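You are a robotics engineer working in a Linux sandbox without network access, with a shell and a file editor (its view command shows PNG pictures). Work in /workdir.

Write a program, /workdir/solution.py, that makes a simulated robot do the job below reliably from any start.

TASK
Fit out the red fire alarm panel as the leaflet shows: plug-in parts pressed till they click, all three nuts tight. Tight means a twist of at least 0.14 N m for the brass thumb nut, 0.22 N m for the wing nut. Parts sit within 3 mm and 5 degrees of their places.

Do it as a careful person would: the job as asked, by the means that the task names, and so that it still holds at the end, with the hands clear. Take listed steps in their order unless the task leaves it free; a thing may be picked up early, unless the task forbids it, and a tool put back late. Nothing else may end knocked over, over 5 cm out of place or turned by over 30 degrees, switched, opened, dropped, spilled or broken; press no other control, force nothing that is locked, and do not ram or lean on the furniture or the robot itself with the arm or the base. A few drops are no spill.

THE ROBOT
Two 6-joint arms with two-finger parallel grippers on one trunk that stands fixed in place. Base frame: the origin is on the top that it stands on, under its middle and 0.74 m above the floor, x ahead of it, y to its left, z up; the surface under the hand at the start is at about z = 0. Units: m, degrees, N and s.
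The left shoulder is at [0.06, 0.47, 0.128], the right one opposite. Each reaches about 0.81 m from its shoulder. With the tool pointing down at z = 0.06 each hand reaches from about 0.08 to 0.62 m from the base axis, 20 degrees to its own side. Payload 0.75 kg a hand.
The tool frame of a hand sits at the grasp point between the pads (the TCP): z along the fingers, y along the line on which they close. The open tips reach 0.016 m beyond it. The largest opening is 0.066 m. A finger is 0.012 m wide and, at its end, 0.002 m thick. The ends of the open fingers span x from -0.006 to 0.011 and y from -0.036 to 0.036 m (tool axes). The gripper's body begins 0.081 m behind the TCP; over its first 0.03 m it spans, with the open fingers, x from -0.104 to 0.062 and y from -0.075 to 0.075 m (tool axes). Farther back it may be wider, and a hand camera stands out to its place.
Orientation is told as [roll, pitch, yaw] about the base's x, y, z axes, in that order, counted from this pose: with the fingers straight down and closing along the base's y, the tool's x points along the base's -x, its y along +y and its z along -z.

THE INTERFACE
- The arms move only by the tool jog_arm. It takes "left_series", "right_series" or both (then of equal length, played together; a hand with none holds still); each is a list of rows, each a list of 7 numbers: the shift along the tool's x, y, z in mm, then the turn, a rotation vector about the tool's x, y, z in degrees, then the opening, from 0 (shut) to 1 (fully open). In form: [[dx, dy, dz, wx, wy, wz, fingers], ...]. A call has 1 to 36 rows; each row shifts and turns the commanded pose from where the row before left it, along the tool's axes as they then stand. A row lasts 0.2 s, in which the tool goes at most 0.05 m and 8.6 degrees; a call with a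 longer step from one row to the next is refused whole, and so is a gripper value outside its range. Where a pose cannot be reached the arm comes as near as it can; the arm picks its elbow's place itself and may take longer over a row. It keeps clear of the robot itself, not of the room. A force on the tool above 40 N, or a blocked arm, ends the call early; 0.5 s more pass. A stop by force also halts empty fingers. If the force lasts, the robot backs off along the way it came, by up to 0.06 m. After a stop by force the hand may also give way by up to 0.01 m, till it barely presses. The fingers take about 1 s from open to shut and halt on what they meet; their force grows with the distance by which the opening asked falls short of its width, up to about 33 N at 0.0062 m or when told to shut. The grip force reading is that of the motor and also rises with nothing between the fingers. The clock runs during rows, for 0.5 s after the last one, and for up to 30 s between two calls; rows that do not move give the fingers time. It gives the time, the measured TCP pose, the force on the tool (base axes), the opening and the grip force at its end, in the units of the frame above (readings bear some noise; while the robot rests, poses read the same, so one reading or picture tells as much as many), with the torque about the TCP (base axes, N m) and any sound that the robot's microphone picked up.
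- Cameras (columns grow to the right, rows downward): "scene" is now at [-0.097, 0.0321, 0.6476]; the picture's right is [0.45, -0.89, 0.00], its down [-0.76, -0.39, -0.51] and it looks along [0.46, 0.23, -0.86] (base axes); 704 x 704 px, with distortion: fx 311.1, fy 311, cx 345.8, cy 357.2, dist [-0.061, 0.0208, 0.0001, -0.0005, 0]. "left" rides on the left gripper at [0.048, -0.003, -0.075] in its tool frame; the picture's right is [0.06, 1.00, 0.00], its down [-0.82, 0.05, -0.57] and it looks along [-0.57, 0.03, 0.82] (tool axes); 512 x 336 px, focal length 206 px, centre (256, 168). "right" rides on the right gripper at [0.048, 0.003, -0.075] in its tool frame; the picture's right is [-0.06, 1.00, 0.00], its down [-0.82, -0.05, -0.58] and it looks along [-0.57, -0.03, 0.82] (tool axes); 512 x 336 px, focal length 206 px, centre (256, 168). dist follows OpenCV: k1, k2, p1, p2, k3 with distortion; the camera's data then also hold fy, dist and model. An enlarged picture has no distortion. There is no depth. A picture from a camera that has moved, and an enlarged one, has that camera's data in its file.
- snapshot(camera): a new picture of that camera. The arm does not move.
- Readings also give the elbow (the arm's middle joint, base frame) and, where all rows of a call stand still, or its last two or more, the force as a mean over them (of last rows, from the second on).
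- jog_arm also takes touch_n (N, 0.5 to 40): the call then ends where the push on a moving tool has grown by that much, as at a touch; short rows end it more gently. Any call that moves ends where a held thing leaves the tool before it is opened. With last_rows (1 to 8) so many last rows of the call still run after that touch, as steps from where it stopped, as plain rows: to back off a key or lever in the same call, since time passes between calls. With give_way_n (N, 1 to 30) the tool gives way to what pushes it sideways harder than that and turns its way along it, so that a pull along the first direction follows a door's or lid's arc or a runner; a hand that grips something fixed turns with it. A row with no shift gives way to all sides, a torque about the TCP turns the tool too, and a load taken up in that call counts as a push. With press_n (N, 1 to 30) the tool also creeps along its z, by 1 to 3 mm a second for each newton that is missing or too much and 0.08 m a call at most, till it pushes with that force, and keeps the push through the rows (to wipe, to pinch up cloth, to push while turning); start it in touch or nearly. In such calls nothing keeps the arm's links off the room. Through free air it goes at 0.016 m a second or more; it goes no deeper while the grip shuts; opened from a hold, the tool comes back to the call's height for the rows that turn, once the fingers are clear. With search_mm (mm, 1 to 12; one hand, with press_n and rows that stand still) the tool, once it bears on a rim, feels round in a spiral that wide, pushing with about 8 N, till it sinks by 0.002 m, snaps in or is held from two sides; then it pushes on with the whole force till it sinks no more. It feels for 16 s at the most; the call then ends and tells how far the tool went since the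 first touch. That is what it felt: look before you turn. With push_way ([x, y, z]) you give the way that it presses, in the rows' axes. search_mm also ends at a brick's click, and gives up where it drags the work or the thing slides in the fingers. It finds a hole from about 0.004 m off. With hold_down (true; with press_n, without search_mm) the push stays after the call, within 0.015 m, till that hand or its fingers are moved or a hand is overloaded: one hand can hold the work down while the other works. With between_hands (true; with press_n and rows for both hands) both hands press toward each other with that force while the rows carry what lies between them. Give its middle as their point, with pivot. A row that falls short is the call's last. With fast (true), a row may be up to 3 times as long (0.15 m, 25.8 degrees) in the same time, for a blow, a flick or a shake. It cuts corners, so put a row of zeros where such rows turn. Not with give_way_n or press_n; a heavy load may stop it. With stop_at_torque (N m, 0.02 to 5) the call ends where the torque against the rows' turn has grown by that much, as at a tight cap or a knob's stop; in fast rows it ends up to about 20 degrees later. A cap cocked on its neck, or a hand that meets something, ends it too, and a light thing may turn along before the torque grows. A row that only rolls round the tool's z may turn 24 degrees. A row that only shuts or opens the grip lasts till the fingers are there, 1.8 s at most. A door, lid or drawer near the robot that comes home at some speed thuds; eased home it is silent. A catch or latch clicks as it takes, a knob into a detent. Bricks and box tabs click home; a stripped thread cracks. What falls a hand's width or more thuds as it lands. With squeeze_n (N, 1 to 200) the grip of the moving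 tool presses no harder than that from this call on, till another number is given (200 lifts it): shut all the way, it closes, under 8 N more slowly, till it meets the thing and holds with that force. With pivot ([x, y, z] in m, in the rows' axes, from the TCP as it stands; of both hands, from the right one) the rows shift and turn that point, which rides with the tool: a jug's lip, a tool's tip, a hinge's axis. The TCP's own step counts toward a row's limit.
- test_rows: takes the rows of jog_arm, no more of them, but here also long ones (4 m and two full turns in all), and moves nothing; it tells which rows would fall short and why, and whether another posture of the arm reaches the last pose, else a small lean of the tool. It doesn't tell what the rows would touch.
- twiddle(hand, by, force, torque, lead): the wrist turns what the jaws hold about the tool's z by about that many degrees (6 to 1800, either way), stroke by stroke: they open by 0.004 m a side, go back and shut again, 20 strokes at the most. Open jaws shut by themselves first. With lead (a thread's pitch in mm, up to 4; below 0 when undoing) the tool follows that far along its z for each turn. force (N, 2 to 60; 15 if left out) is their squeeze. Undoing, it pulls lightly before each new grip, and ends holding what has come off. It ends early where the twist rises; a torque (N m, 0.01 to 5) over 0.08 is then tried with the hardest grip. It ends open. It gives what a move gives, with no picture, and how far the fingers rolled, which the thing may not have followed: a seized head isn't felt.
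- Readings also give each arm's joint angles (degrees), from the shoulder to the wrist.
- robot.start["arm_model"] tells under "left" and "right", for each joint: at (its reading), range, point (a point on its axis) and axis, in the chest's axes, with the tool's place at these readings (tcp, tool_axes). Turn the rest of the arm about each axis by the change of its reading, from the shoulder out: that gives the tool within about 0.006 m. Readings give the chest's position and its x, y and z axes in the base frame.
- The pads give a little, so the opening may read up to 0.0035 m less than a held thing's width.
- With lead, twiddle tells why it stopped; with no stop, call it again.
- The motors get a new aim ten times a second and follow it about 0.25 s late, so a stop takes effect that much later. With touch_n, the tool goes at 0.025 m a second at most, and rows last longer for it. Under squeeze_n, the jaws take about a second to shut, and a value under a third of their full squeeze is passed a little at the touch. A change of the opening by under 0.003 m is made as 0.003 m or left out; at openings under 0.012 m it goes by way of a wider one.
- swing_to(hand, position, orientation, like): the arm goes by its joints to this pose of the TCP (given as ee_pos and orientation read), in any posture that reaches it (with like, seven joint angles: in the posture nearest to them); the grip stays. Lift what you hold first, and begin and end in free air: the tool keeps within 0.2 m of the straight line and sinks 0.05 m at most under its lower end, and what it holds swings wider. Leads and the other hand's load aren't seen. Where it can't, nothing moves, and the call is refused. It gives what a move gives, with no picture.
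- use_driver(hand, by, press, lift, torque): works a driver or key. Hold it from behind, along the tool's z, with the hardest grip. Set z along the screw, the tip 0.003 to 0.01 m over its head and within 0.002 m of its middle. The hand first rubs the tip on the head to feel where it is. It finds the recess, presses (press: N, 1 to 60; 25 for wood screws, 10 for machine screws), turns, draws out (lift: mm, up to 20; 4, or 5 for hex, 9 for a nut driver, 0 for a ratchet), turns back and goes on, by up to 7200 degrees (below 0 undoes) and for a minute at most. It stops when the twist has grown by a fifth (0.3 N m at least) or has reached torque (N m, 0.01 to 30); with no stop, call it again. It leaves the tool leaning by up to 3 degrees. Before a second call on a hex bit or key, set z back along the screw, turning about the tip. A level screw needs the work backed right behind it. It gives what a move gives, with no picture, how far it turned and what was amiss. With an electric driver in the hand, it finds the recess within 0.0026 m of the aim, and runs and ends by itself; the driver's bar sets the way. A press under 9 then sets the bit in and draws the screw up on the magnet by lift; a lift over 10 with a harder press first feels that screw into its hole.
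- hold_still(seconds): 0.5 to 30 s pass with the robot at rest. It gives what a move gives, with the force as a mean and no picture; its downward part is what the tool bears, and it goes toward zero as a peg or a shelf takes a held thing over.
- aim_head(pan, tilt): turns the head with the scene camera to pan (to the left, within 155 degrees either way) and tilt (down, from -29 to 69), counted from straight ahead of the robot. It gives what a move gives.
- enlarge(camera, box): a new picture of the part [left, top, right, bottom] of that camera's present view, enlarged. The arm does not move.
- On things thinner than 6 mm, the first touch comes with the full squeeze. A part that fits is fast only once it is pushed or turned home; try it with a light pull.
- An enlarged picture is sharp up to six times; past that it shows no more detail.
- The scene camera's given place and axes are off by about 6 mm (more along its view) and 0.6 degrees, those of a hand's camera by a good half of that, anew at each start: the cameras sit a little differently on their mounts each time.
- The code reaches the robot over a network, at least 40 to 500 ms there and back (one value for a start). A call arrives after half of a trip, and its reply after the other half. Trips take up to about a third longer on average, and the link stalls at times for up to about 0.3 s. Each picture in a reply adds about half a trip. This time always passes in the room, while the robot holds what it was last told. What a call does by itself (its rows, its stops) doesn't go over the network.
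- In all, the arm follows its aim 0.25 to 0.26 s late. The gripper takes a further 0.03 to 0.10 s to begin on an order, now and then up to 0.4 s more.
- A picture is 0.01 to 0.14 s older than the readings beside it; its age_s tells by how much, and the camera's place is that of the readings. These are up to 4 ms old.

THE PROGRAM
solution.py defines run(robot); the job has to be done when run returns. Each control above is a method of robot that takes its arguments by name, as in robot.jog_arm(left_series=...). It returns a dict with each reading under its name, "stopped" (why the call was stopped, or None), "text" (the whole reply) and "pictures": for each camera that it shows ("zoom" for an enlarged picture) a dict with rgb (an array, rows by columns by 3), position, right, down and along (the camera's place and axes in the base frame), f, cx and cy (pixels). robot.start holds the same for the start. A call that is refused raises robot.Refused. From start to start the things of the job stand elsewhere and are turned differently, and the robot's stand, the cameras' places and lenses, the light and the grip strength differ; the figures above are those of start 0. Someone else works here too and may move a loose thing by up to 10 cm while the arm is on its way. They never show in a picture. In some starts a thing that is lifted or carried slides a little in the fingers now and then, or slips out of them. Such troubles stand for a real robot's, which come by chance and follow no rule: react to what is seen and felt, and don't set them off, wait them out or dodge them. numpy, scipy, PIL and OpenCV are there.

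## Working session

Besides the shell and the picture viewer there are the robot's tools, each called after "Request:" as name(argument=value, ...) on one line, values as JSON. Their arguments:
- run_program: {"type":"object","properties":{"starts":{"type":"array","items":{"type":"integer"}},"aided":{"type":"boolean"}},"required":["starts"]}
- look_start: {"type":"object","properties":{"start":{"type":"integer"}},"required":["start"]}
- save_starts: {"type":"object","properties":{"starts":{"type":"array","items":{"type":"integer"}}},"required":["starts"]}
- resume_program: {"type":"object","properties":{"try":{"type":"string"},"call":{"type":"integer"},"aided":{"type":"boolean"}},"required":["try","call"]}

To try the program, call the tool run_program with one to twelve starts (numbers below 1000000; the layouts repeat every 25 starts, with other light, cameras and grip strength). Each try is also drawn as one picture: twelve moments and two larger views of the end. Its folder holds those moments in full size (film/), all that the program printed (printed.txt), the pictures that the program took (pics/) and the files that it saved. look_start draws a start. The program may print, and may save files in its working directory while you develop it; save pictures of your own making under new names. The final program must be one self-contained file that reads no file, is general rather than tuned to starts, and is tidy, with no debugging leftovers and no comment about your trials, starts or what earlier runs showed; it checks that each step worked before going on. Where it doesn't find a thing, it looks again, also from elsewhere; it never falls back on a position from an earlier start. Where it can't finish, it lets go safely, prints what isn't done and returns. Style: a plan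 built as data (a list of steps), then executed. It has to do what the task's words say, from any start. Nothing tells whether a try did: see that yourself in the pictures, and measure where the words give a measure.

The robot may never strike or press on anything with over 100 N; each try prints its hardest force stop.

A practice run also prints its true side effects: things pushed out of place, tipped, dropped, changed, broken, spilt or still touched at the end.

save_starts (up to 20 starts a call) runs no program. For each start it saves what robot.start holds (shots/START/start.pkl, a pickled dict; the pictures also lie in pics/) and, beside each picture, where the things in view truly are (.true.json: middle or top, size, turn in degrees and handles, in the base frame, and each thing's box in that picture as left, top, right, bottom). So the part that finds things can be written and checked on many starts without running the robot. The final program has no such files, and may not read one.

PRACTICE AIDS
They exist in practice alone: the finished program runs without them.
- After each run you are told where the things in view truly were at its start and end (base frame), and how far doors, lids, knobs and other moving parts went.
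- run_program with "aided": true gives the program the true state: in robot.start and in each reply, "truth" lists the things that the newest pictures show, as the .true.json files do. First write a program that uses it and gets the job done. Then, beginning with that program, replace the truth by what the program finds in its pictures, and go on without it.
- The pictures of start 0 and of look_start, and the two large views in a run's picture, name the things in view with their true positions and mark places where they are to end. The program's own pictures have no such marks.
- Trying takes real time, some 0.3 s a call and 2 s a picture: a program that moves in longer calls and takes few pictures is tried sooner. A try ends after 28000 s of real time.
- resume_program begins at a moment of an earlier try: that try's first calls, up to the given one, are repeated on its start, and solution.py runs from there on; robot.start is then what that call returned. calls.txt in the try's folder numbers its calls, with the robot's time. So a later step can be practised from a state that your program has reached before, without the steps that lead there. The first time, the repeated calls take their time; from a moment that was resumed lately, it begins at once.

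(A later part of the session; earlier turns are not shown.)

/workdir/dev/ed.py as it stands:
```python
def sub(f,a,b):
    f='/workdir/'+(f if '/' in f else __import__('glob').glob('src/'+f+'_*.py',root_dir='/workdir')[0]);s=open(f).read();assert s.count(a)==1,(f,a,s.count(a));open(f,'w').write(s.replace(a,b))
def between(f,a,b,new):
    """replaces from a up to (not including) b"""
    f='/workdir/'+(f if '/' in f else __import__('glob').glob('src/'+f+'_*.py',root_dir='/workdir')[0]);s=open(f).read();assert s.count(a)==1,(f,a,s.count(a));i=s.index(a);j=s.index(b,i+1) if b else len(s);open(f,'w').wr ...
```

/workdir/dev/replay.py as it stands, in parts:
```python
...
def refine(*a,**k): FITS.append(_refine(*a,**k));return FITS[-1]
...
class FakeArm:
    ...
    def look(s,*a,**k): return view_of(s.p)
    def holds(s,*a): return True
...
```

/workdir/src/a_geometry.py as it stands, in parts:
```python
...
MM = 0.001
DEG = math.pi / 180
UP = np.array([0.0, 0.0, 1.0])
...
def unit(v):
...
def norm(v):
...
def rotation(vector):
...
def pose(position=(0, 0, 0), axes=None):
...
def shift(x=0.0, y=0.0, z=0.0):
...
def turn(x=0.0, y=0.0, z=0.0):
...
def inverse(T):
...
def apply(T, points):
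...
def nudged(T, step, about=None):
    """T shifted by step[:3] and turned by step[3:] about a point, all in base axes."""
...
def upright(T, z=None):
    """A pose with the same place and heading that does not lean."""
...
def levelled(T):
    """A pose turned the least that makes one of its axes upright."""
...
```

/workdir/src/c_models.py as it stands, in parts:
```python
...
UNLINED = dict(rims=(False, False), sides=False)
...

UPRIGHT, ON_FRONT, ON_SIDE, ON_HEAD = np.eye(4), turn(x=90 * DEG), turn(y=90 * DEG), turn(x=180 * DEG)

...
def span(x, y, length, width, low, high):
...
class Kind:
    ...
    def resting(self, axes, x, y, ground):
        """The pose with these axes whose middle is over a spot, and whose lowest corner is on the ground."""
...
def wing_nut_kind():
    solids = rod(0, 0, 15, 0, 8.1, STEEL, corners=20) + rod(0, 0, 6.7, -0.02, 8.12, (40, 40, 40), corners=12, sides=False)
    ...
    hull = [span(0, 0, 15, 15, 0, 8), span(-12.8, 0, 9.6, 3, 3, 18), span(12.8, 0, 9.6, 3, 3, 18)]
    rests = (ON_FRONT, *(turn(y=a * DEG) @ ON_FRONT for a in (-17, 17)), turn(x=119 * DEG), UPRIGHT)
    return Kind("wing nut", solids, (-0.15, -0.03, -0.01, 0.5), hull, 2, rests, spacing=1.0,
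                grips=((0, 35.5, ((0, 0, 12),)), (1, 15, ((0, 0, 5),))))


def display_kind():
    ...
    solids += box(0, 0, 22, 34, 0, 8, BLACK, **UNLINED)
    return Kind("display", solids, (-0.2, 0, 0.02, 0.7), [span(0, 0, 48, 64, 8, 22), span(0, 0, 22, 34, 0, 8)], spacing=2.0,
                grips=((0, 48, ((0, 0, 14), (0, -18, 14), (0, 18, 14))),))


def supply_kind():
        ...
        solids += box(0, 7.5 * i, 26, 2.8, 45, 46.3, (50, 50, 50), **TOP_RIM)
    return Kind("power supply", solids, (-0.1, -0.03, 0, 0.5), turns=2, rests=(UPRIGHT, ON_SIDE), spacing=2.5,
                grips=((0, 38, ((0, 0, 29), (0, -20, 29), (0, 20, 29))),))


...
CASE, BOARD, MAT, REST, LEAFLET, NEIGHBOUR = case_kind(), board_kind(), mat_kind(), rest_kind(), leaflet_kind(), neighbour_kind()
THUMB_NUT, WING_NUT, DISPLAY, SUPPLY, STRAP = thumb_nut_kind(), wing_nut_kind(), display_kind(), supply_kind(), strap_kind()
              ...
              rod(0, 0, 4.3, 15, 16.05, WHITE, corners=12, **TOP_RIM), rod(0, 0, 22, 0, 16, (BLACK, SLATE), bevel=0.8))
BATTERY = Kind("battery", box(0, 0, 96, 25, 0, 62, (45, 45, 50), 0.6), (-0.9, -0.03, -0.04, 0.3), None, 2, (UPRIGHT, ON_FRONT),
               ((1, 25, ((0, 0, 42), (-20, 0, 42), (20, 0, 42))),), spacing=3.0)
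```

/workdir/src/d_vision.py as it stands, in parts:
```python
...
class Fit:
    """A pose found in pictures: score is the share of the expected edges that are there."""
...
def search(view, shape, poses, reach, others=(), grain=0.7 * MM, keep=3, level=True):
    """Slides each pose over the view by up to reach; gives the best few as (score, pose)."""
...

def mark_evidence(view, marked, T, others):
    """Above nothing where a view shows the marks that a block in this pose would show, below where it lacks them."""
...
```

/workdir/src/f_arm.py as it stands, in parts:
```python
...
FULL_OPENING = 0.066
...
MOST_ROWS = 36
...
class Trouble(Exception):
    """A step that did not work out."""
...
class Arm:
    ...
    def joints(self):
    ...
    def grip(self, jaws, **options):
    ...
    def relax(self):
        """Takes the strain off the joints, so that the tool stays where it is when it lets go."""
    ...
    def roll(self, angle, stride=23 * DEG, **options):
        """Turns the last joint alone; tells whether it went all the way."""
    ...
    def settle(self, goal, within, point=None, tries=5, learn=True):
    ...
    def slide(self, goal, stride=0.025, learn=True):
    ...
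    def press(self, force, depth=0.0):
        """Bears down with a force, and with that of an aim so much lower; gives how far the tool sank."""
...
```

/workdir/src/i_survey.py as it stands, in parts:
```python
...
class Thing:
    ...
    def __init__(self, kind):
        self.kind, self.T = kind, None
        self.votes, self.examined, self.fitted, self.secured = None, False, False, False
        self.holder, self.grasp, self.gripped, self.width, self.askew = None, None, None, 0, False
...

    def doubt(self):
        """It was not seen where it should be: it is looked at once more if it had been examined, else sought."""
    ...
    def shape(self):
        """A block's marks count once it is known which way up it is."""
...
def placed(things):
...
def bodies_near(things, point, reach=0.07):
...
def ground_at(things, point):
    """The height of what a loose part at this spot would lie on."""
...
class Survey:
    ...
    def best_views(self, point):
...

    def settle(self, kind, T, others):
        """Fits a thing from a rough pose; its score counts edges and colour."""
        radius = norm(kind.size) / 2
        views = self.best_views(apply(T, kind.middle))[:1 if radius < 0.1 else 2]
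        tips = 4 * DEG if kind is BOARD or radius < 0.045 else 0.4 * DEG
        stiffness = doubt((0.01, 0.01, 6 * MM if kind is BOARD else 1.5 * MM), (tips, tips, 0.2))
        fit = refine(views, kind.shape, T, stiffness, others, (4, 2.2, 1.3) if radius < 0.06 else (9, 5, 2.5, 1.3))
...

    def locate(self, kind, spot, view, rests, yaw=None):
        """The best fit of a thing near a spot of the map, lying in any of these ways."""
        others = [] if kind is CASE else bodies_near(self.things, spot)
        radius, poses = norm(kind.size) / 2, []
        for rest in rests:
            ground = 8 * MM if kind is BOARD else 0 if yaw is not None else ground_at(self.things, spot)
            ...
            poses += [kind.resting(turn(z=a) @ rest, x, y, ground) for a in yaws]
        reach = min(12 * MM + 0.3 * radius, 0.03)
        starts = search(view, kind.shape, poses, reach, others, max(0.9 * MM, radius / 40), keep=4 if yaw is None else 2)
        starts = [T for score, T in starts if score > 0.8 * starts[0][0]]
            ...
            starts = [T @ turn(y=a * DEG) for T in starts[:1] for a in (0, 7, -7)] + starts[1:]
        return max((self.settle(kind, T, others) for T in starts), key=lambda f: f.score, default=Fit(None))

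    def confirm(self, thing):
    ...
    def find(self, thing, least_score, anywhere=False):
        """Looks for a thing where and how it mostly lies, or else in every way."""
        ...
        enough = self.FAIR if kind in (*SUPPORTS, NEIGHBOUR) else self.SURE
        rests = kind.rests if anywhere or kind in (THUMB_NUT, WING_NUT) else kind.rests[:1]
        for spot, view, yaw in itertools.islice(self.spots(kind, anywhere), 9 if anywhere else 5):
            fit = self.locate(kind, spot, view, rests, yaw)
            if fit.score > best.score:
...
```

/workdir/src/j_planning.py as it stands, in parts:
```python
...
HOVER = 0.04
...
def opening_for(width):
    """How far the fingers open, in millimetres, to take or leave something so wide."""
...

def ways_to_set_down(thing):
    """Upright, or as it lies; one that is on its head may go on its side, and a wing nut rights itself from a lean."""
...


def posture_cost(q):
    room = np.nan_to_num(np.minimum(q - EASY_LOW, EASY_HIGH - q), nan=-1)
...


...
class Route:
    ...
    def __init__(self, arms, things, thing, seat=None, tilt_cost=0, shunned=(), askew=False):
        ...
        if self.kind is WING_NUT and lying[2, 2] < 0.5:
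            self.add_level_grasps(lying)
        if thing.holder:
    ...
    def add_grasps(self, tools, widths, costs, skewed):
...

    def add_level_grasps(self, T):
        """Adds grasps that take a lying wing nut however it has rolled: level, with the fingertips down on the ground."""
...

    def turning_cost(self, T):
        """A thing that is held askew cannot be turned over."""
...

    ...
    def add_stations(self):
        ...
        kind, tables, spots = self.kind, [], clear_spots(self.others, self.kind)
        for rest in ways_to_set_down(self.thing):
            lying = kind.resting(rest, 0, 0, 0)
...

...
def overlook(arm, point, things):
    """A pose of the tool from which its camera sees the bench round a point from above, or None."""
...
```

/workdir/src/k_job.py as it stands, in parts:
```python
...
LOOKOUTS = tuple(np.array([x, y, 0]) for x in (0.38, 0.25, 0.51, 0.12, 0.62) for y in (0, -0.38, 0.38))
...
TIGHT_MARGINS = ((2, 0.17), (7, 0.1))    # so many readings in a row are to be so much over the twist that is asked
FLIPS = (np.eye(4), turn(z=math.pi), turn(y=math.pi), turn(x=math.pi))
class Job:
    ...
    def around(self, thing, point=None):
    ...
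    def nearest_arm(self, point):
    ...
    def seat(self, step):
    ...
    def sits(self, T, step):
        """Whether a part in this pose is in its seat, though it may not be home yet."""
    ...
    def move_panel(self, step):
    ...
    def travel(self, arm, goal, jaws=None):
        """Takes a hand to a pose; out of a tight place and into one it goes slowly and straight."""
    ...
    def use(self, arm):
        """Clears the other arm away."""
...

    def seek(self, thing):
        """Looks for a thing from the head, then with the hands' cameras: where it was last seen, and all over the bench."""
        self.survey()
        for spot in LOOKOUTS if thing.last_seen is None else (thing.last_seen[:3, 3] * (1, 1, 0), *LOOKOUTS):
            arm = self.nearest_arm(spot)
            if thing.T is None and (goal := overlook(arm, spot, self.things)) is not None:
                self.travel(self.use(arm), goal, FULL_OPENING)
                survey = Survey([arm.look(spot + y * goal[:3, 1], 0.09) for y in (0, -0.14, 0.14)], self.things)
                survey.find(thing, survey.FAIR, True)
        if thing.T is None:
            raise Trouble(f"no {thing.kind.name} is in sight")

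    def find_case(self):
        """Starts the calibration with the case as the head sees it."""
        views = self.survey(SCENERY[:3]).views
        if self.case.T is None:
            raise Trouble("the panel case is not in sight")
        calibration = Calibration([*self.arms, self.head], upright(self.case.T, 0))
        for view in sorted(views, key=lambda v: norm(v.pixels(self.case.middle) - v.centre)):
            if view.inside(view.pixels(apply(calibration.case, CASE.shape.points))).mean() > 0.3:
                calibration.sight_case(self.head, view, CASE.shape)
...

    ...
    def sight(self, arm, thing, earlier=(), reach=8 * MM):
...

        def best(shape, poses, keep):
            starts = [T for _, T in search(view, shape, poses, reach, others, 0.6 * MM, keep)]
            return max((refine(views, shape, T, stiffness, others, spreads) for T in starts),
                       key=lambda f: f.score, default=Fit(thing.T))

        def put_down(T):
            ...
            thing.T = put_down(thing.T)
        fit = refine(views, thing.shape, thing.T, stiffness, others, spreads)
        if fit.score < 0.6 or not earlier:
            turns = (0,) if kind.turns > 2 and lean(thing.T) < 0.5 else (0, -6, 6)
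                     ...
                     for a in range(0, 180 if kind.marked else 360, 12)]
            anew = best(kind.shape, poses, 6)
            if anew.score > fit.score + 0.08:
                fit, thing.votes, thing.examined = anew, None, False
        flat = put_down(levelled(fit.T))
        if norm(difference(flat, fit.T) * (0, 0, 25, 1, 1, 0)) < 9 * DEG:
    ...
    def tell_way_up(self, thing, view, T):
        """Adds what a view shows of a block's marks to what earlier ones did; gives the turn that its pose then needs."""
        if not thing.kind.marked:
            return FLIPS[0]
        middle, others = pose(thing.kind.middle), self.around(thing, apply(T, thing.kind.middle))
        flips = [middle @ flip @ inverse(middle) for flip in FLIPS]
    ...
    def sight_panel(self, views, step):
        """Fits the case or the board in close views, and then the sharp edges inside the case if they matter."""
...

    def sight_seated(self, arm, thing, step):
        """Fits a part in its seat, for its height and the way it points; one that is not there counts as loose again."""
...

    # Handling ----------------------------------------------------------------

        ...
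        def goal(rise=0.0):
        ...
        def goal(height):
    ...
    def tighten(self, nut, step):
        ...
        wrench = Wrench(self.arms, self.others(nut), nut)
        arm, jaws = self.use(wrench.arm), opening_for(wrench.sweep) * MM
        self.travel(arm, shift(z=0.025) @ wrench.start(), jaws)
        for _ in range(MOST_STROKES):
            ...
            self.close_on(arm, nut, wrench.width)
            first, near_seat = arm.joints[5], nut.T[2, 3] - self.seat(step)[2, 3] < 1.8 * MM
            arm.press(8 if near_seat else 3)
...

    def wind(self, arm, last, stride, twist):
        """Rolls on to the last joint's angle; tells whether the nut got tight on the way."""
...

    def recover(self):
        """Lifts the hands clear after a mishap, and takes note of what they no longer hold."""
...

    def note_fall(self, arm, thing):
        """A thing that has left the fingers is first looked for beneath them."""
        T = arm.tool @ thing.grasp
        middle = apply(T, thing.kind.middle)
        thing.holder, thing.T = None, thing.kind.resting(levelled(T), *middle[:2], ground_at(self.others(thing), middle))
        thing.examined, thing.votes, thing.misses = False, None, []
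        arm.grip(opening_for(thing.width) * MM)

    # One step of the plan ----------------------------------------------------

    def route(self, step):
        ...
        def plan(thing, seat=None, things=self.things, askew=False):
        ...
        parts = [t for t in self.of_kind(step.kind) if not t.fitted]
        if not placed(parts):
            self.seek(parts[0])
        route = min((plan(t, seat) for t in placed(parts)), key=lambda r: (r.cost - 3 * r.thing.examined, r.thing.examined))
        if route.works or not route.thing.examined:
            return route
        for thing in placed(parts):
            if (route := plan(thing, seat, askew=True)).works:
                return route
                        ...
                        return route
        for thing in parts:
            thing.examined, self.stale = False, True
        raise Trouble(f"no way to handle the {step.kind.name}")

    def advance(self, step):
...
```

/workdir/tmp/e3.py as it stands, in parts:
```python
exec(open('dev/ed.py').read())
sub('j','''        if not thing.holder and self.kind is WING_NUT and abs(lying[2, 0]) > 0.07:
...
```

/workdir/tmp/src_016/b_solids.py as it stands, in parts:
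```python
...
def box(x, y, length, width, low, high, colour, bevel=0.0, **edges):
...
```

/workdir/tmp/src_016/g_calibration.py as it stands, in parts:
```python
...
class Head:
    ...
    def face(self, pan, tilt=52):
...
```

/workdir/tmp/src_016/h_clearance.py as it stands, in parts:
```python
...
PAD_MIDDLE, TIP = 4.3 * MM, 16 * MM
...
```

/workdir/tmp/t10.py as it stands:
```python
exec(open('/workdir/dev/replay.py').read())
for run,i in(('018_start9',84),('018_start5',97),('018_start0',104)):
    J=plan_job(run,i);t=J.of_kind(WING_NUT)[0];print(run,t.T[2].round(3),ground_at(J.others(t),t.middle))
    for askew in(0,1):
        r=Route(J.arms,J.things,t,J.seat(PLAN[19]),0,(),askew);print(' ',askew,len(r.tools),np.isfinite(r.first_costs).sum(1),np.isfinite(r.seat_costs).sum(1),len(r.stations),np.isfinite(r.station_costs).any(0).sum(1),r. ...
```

View /workdir/tmp/a.jpg

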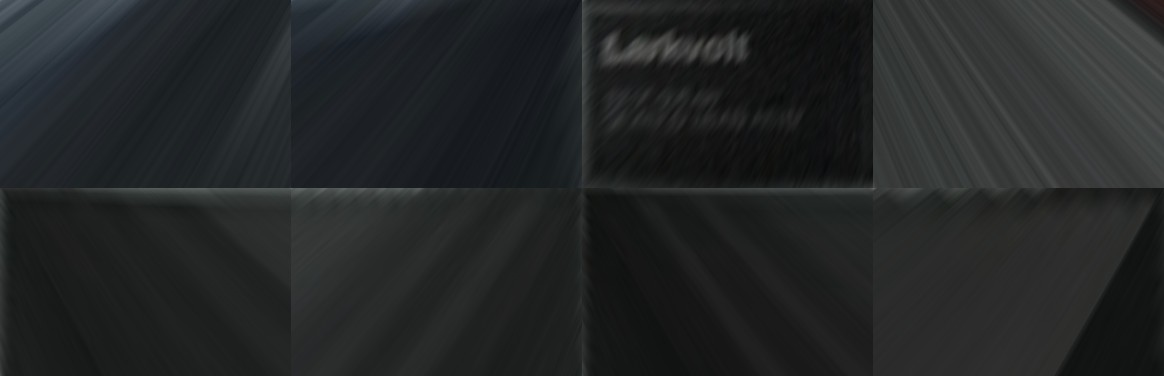

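```bash
cd /workdir && cp -r src tmp/src_018 && cat > tmp/ed7.py <<'EOF'
exec(open('dev/ed.py').read())
# wing nut stations and grasps
between('j','def ways_to_set_down(thing):','def posture_cost(q):','''def ways_to_set_down(thing, askew):
    """Upright, or as it lies; one that cannot be stood up in one move may go on another face.

    A wing nut rights itself from a lean, and lies still only on its wings' ends."""
    kind, now = thing.kind, levelled(thing.T)
    lying = bool(now[2, 2] < 0.5)
    if kind is WING_NUT:
        return [UPRIGHT, turn(x=34 * DEG), ON_WINGS] + [thing.T] * (lying and askew)
    roundabout = lying and (now[2, 2] < -0.5 or all(abs(now[2, axis]) > 0.5 for axis, _, _ in kind.grips if axis < 2) and kind.turns < 3)
    return [UPRIGHT] + [now] * lying + [rest for rest in kind.rests if abs(rest[2, 2]) < 0.5 and roundabout]


''')
sub('j','ways_to_set_down(self.thing):','ways_to_set_down(self.thing, bool(self.skewed.any())):')
between('j','    def add_level_grasps(self, T):','    def turning_cost(self, T):','''    def add_grounded_grasps(self, T):
        """Adds grasps that take a lying wing nut however it has rolled, with a fingertip down on the ground."""
        across, ground, middle = unit(T[:3, 0] * (1, 1, 0.7)), apply(T, self.kind.corners)[:, 2].min(), apply(T, (0, 0, 0.011))
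        for y, pitch in itertools.product((across, -across), np.arange(-48, 49, 8) * DEG):
            down = unit(y * y[2] - UP)
            z = rotation(y * pitch) @ down
            tool = pose(axes=np.c_[np.cross(y, z), y, z])
            toe = apply(tool, (PAD_MIDDLE + np.clip(-20 * tool[2, 0], -5.7, 6) * MM, 0, TIP))
            tool[:3, 3] = middle + down * (ground + (1.1 + 24.5 * abs(y[2])) * MM - middle[2]) / down[2] - toe
            self.add_grasps((inverse(T) @ tool)[None], [35.5], [0.8 + abs(y[2]) * (4 + 30 * pitch ** 2)], False)

''')
sub('j','self.add_level_grasps(lying)','self.add_grounded_grasps(lying)')
sub('c','UPRIGHT, ON_FRONT, ON_SIDE, ON_HEAD = np.eye(4), turn(x=90 * DEG), turn(y=90 * DEG), turn(x=180 * DEG)',
 'UPRIGHT, ON_SIDE = np.eye(4), turn(y=90 * DEG)\nON_FRONT, ON_WINGS, ON_HEAD = (turn(x=angle * DEG) for angle in (90, 119, 180))')
sub('c','turn(x=119 * DEG), UPRIGHT)','ON_WINGS, UPRIGHT)')
sub('c','''[span(0, 0, 48, 64, 8, 22), span(0, 0, 22, 34, 0, 8)], spacing=2.0,
''','''[span(0, 0, 48, 64, 8, 22), span(0, 0, 22, 34, 0, 8)], spacing=2.0,
                rests=(UPRIGHT, ON_FRONT),''')
sub('c','''rests=(UPRIGHT, ON_FRONT),                grips''','''rests=(UPRIGHT, ON_FRONT), grips''')
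sub('c','''rests=(UPRIGHT, ON_SIDE), spacing=2.5,
                grips=((0, 38, ((0, 0, 29), (0, -20, 29), (0, 20, 29))),))''','''rests=(UPRIGHT, ON_SIDE, ON_FRONT), spacing=2.5,
                grips=((0, 38, ((0, 0, 29), (0, -20, 29), (0, 20, 29))), (2, 46, ((0, 0, 23),))))''')
sub('c','''None, 2, (UPRIGHT, ON_FRONT),
               ((1, 25, ((0, 0, 42), (-20, 0, 42), (20, 0, 42))),), spacing=3.0)''','''None, 2, (UPRIGHT, ON_FRONT, ON_SIDE),
               ((1, 25, ((0, 0, 42), (-20, 0, 42), (20, 0, 42))), (2, 62, ((0, 0, 31),))),
               box(-18, -12.1, 48, 1, 41, 51, (45, 45, 51), **UNLINED), spacing=3.0)''')
sub('k','''        if not thing.kind.marked:
            return FLIPS[0]
        middle''','''        if not thing.kind.marked or (thing.kind is BATTERY and abs(T[2, 1]) < 0.7):
            return FLIPS[0]
        middle''')
# nuts are tracked by themselves
between('k','    def sight_seated(self, arm, thing, step):','    # Handling','''    def fit_seated(self, view, thing, step):
        others, tips, spreads = self.around(thing), (0.5 if step.twist else 2) * DEG, (7, 3.5, 1.8, 1)
        stiffness = doubt((1.2 * MM, 1.2 * MM, 2 * MM), (tips, tips, 8 * DEG))
        guess = pose((*self.seat(step)[:2, 3], thing.T[2, 3]), upright(thing.T))
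        fit = refine([view], thing.shape, guess, stiffness, others, spreads)
        if fit.score < 0.5:
            yaws = range(0, 360 // thing.kind.turns if step.twist else 1, 15)
            poses = [shift(z=z * MM) @ guess @ turn(z=yaw * DEG) for z in ((0,) if thing.wound else (0, 5)) for yaw in yaws]
            fits = [refine([view], thing.shape, T, stiffness, others, spreads) for _, T in search(view, thing.shape, poses, 4 * MM, others)]
            fit = max([fit, *fits], key=lambda f: f.score - 0.05 * (f is not fit))
        return fit

    def sight_seated(self, arm, thing, step):
        """Fits a part in its seat, for its height and the way it points; one that is not there counts as loose again.

        A nut on its stud tells by itself how the panel has crept."""
        view = arm.look(thing.middle, norm(thing.kind.size) / 2 + 0.028)
        if step.twist and (fit := self.fit_seated(view, thing, step)).score > 0.4 and self.sits(fit.T, step):
            self.move_panel(shift(*(fit.T - self.seat(step))[:2, 3]))
        else:
            self.sight_panel([view], step)
            fit = self.fit_seated(view, thing, step)
        if fit.score < 0.3 or not self.sits(fit.T, step):
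            if not thing.wound:
                thing.T, thing.fitted, thing.examined = fit.T, False, False
            raise Trouble(f"the {thing.kind.name} is not in its seat")
        thing.T = upright(fit.T)

''')
sub('i','self.votes, self.examined, self.fitted, self.secured = None, False, False, False','self.votes, self.examined, self.fitted, self.wound, self.secured = None, False, False, False, False')
sub('k','''        arm, jaws = self.use(wrench.arm), opening_for(wrench.sweep) * MM
''','''        arm, jaws, was_tight = self.use(wrench.arm), opening_for(wrench.sweep) * MM, False
''')
between('k','            first, near_seat = arm.joints[5]','    def wind(self','''            first, near_seat = arm.joints[5], was_tight or nut.T[2, 3] - self.seat(step)[2, 3] < 1.8 * MM
            arm.press(8 if near_seat else 3)
            was_tight = self.wind(arm, wrench, 5 * DEG if near_seat else 15 * DEG, step.twist)
            turned = arm.joints[5] - first
            nut.T, nut.wound = nut.T @ turn(z=-turned) @ shift(z=-0.9 * MM * turned / 2 / math.pi), True
            arm.relax()
            arm.grip(jaws)
            if was_tight and near_seat:
                return arm.slide(shift(z=HOVER) @ arm.tool, stride=0.015, learn=False)
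        raise Trouble(f"the {nut.kind.name} does not get tight")

''')
between('k','    def wind(self','    def recover(self):','''    def wind(self, arm, wrench, stride, twist):
        """Rolls on to the end of a stroke; tells whether the nut got tight on the way."""
        while wrench.last - arm.joints[5] > 4 * DEG:
            if not arm.roll(min(wrench.last - arm.joints[5], MOST_ROWS * stride), stride, stop_at_torque=0.12):
                twists = []
                while len(twists) < 6 or (len(twists) < 30 and np.mean(twists[-3:]) > 0.15 and arm.joints[5] < wrench.last + 4 * DEG):
                    if not arm.holds(wrench.width):
                        raise Trouble(f"the fingers slipped off the {wrench.nut.kind.name}")
                    arm.roll(1.5 * DEG)
                    twists.append(arm.twist)
                    if any(sum(twists[-count:]) / count > twist + margin for count, margin in TIGHT_MARGINS):
                        return True
        return False

''')
# leaning things
sub('d','def mark_evidence(','''def fit_leaning(view, shape, fit, settle, others, grain):
    """Tries a thing tipped every way, as it is where it leans on something; settle fits it from a rough pose."""
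    for tip in (24 * DEG, 12 * DEG):
        middle = apply(fit.T, shape.middle)
        poses = [nudged(fit.T, np.r_[0, 0, 0, tip * math.cos(a), tip * math.sin(a), spin * DEG], middle)
                 for a in np.arange(8) * math.pi / 4 for spin in (-8, 8)]
        tipped = [settle(T) for _, T in search(view, shape, poses, 4 * MM + shape.size.max() / 10, others, grain, level=False)]
        fit = max([fit, *tipped], key=lambda f: f.score - 0.05 * (f is not fit))
    return fit


def mark_evidence(''')
sub('i','''    def settle(self, kind, T, others):
        """Fits a thing from a rough pose; its score counts edges and colour."""
        radius = norm(kind.size) / 2
        views = self.best_views(apply(T, kind.middle))[:1 if radius < 0.1 else 2]
        tips = 4 * DEG if kind is BOARD or radius < 0.045 else 0.4 * DEG
        stiffness = doubt((0.01, 0.01, 6 * MM if kind is BOARD else 1.5 * MM), (tips, tips, 0.2))''','''    def settle(self, kind, T, others):
        """Fits a thing from a rough pose; its score counts edges and colour."""
        radius, leaning = norm(kind.size) / 2, kind is BOARD or np.abs(T[2, :3]).max() < math.cos(3 * DEG)
        views = self.best_views(apply(T, kind.middle))[:1 if radius < 0.1 else 2]
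        tips = 4 * DEG if leaning or radius < 0.045 else 0.4 * DEG
        stiffness = doubt((0.01, 0.01, 6 * MM if leaning and radius > 0.03 else 1.5 * MM), (tips, tips, 0.2))''')
sub('i','''    def locate(self, kind, spot, view, rests, yaw=None):
        """The best fit of a thing near a spot of the map, lying in any of these ways."""
        others = [] if kind is CASE else bodies_near(self.things, spot)
        radius, poses = norm(kind.size) / 2, []
        for rest in rests:''','''    def locate(self, kind, spot, view, yaw, anyhow):
        """The best fit of a thing near a spot of the map, lying as it mostly does or anyhow."""
        others = [] if kind is CASE else bodies_near(self.things, spot)
        radius, poses = norm(kind.size) / 2, []
        for rest in kind.rests if anyhow or kind in (THUMB_NUT, WING_NUT) else kind.rests[:1]:''')
sub('i','''        reach = min(12 * MM + 0.3 * radius, 0.03)
        starts = search(view, kind.shape, poses, reach, others, max(0.9 * MM, radius / 40), keep=4 if yaw is None else 2)''','''        reach, grain = min(12 * MM + 0.3 * radius, 0.03), max(0.9 * MM, radius / 40)
        starts = search(view, kind.shape, poses, reach, others, grain, keep=4 if yaw is None else 2)''')
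sub('i','''        return max((self.settle(kind, T, others) for T in starts), key=lambda f: f.score, default=Fit(None))
''','''        fit = max((self.settle(kind, T, others) for T in starts), key=lambda f: f.score, default=Fit(None))
        if anyhow and kind.grips and 0.15 < fit.score < self.SURE:
            fit = fit_leaning(view, kind.shape, fit, lambda T: self.settle(kind, T, others), others, grain)
        return fit
''')
sub('i','''        rests = kind.rests if anywhere or kind in (THUMB_NUT, WING_NUT) else kind.rests[:1]
''','')
sub('i','self.locate(kind, spot, view, rests, yaw)','self.locate(kind, spot, view, yaw, anywhere)')
sub('k','''            anew = best(kind.shape, poses, 6)
''','''            anew = best(kind.shape, poses, 6)
            if anew.score < 0.55:
                anew = fit_leaning(view, kind.shape, anew, functools.partial(settle, kind.shape), others, 0.6 * MM)
''')
sub('k','''        def best(shape, poses, keep):
            starts = [T for _, T in search(view, shape, poses, reach, others, 0.6 * MM, keep)]
            return max((refine(views, shape, T, stiffness, others, spreads) for T in starts),
                       key=lambda f: f.score, default=Fit(thing.T))
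''','''        def settle(shape, T):
            return refine(views, shape, T, stiffness, others, spreads)

        def best(shape, poses, keep):
            starts = [T for _, T in search(view, shape, poses, reach, others, 0.6 * MM, keep)]
            return max((settle(shape, T) for T in starts), key=lambda f: f.score, default=Fit(thing.T))
''')
sub('k','''        fit = refine(views, thing.shape, thing.T, stiffness, others, spreads)
        if fit.score < 0.6 or not earlier''','''        fit = settle(thing.shape, thing.T)
        if fit.score < 0.6 or not earlier''')
# fallen things
between('k','    def seek(self, thing):','    def find_case(self):','''    def seek(self, thing):
        """Looks for a thing with a hand's camera where it was last seen, then from the head, then all over the bench."""
        if thing.last_seen is not None:
            self.look_round(thing, thing.last_seen[:3, 3] * (1, 1, 0))
        if thing.T is None:
            self.survey()
        for spot in LOOKOUTS:
            if thing.T is None:
                self.look_round(thing, spot)
        if thing.T is None:
            raise Trouble(f"no {thing.kind.name} is in sight")

    def look_round(self, thing, spot):
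        arm = self.nearest_arm(spot)
        if (goal := overlook(arm, spot, self.things)) is not None:
            self.travel(self.use(arm), goal, FULL_OPENING)
            survey = Survey([arm.look(spot + y * goal[:3, 1], 0.09) for y in (0, -0.14, 0.14)], self.things)
            survey.find(thing, survey.FAIR, True)

''')
between('k','    def note_fall(self, arm, thing):','    # One step of the plan','''    def note_fall(self, arm, thing):
        """A thing that has left the fingers counts as last seen beneath them."""
        T = arm.tool @ thing.grasp
        middle = apply(T, thing.kind.middle)
        thing.last_seen = thing.kind.resting(levelled(T), *middle[:2], ground_at(self.others(thing), middle))
        thing.holder, thing.T, thing.misses = None, None, []
        arm.grip(opening_for(thing.width) * MM)

''')
sub('k','''        if not placed(parts):
            self.seek(parts[0])
        route = min((plan(t, seat) for t in placed(parts)),''','''        for part in parts:
            if part.T is None:
                self.seek(part)
        route = min((plan(t, seat) for t in parts),''')
sub('k','''        for thing in placed(parts):
            if (route := plan(thing, seat, askew=True)).works:''','''        for thing in parts:
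            if (route := plan(thing, seat, askew=True)).works:''')
sub('k','''            thing.examined, self.stale = False, True
        raise Trouble(f"no way''','''            thing.examined, self.stale = False, True
            thing.doubt()
        raise Trouble(f"no way''')
EOF
python3 tmp/ed7.py && grep -n "rests=(UPRIGHT, ON_FRONT), grips" src/c_models.py && (python3 tmp/t10.py & python3 tmp/t8.py; wait)
```

```text
188:                rests=(UPRIGHT, ON_FRONT), grips=((0, 48, ((0, 0, 14), (0, -18, 14), (0, 18, 14))),))
0 at [ 0.6  -0.    0.01] x^z 0.08 z^z 0.01: R askew w=34.0 tilt=41 c=29.1 SIDE | R w=35.5 tilt=14 c=9.0 LEAN | R w=35.5 tilt=1 c=11.4 SIDE
1 at [ 0.35 -0.19  0.01] x^z 0.01 z^z -0.00: R w=35.5 tilt=30 c=3.6 seat | R w=35.5 tilt=20 c=9.5 LEAN | L w=35.5 tilt=1 c=11.6 SIDE
018_start9 [ 0.07   0.814 -0.576  0.022] 0.005910373332644065
  0 122 [ 7 35] [19  0] 120 [53 53] 10.719408636178594
  1 817 [144 449] [19  0] 168 [719 719] 10.719408636178594
018_start5 [ 0.032  0.865 -0.501  0.01 ] 0.0
  0 122 [26 20] [15 15] 120 [59 59] 9.30855073259607
  1 709 [300 208] [15 15] 168 [606 606] 9.30855073259607
018_start0 [-0.014  0.864 -0.503  0.012] 0.0
  0 122 [ 0 42] [19  0] 120 [59 59] 6.848001613976537
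  1 744 [ 44 561] [19  0] 168 [634 634] 6.848001613976537
2 at [ 0.16 -0.29  0.01] x^z 0.01 z^z 0.01: R w=35.5 tilt=30 c=8.5 SIDE | L askew w=34.0 tilt=20 c=26.8 SIDE | R askew w=38.0 tilt=14 c=16.7 SIDE
3 at [0.21 0.01 0.01] x^z 0.01 z^z -0.37: R w=35.5 tilt=8 c=11.9 SIDE | R w=35.5 tilt=14 c=18.4 SIDE | R w=35.5 tilt=1 c=11.4 SIDE
4 at [ 0.51 -0.42  0.01] x^z 0.04 z^z -0.03: R w=35.5 tilt=32 c=4.8 seat | R w=35.5 tilt=14 c=9.1 LEAN | R w=35.5 tilt=40 c=8.8 LEAN
5 at [ 0.35 -0.43  0.01] x^z -0.02 z^z -0.05: R askew w=38.0 tilt=16 c=14.4 SIDE | R w=35.5 tilt=20 c=9.6 LEAN | R w=35.5 tilt=1 c=11.6 SIDE
6 at [ 0.31 -0.42  0.01] x^z 0.36 z^z 0.05: R w=35.5 tilt=34 c=3.3 seat | R w=35.5 tilt=14 c=9.1 LEAN | L w=35.5 tilt=1 c=11.7 SIDE
7 at [ 0.19 -0.21  0.01] x^z 0.00 z^z -0.02: L w=35.5 tilt=46 c=3.1 seat | R w=35.5 tilt=14 c=8.9 LEAN | L w=35.5 tilt=40 c=7.7 LEAN
8 at [0.44 0.07 0.01] x^z 0.04 z^z 0.02: R w=35.5 tilt=44 c=7.2 LEAN | L w=35.5 tilt=14 c=9.2 LEAN | R w=35.5 tilt=16 c=12.3 SIDE
9 at [ 0.23 -0.1   0.01] x^z 0.01 z^z -0.38: R w=35.5 tilt=7 c=12.7 SIDE | R w=35.5 tilt=14 c=9.1 LEAN | R w=35.5 tilt=48 c=7.4 LEAN
10 at [ 0.5  -0.13  0.01] x^z -0.03 z^z -0.04: R w=35.5 tilt=18 c=10.1 LEAN | R w=35.5 tilt=20 c=9.6 LEAN | R w=35.5 tilt=1 c=12.0 SIDE
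11 at [ 0.5  -0.18  0.01] x^z 0.03 z^z -0.46: R w=35.5 tilt=3 c=13.3 SIDE | R w=35.5 tilt=14 c=9.7 LEAN | L w=35.5 tilt=1 c=11.6 SIDE
```

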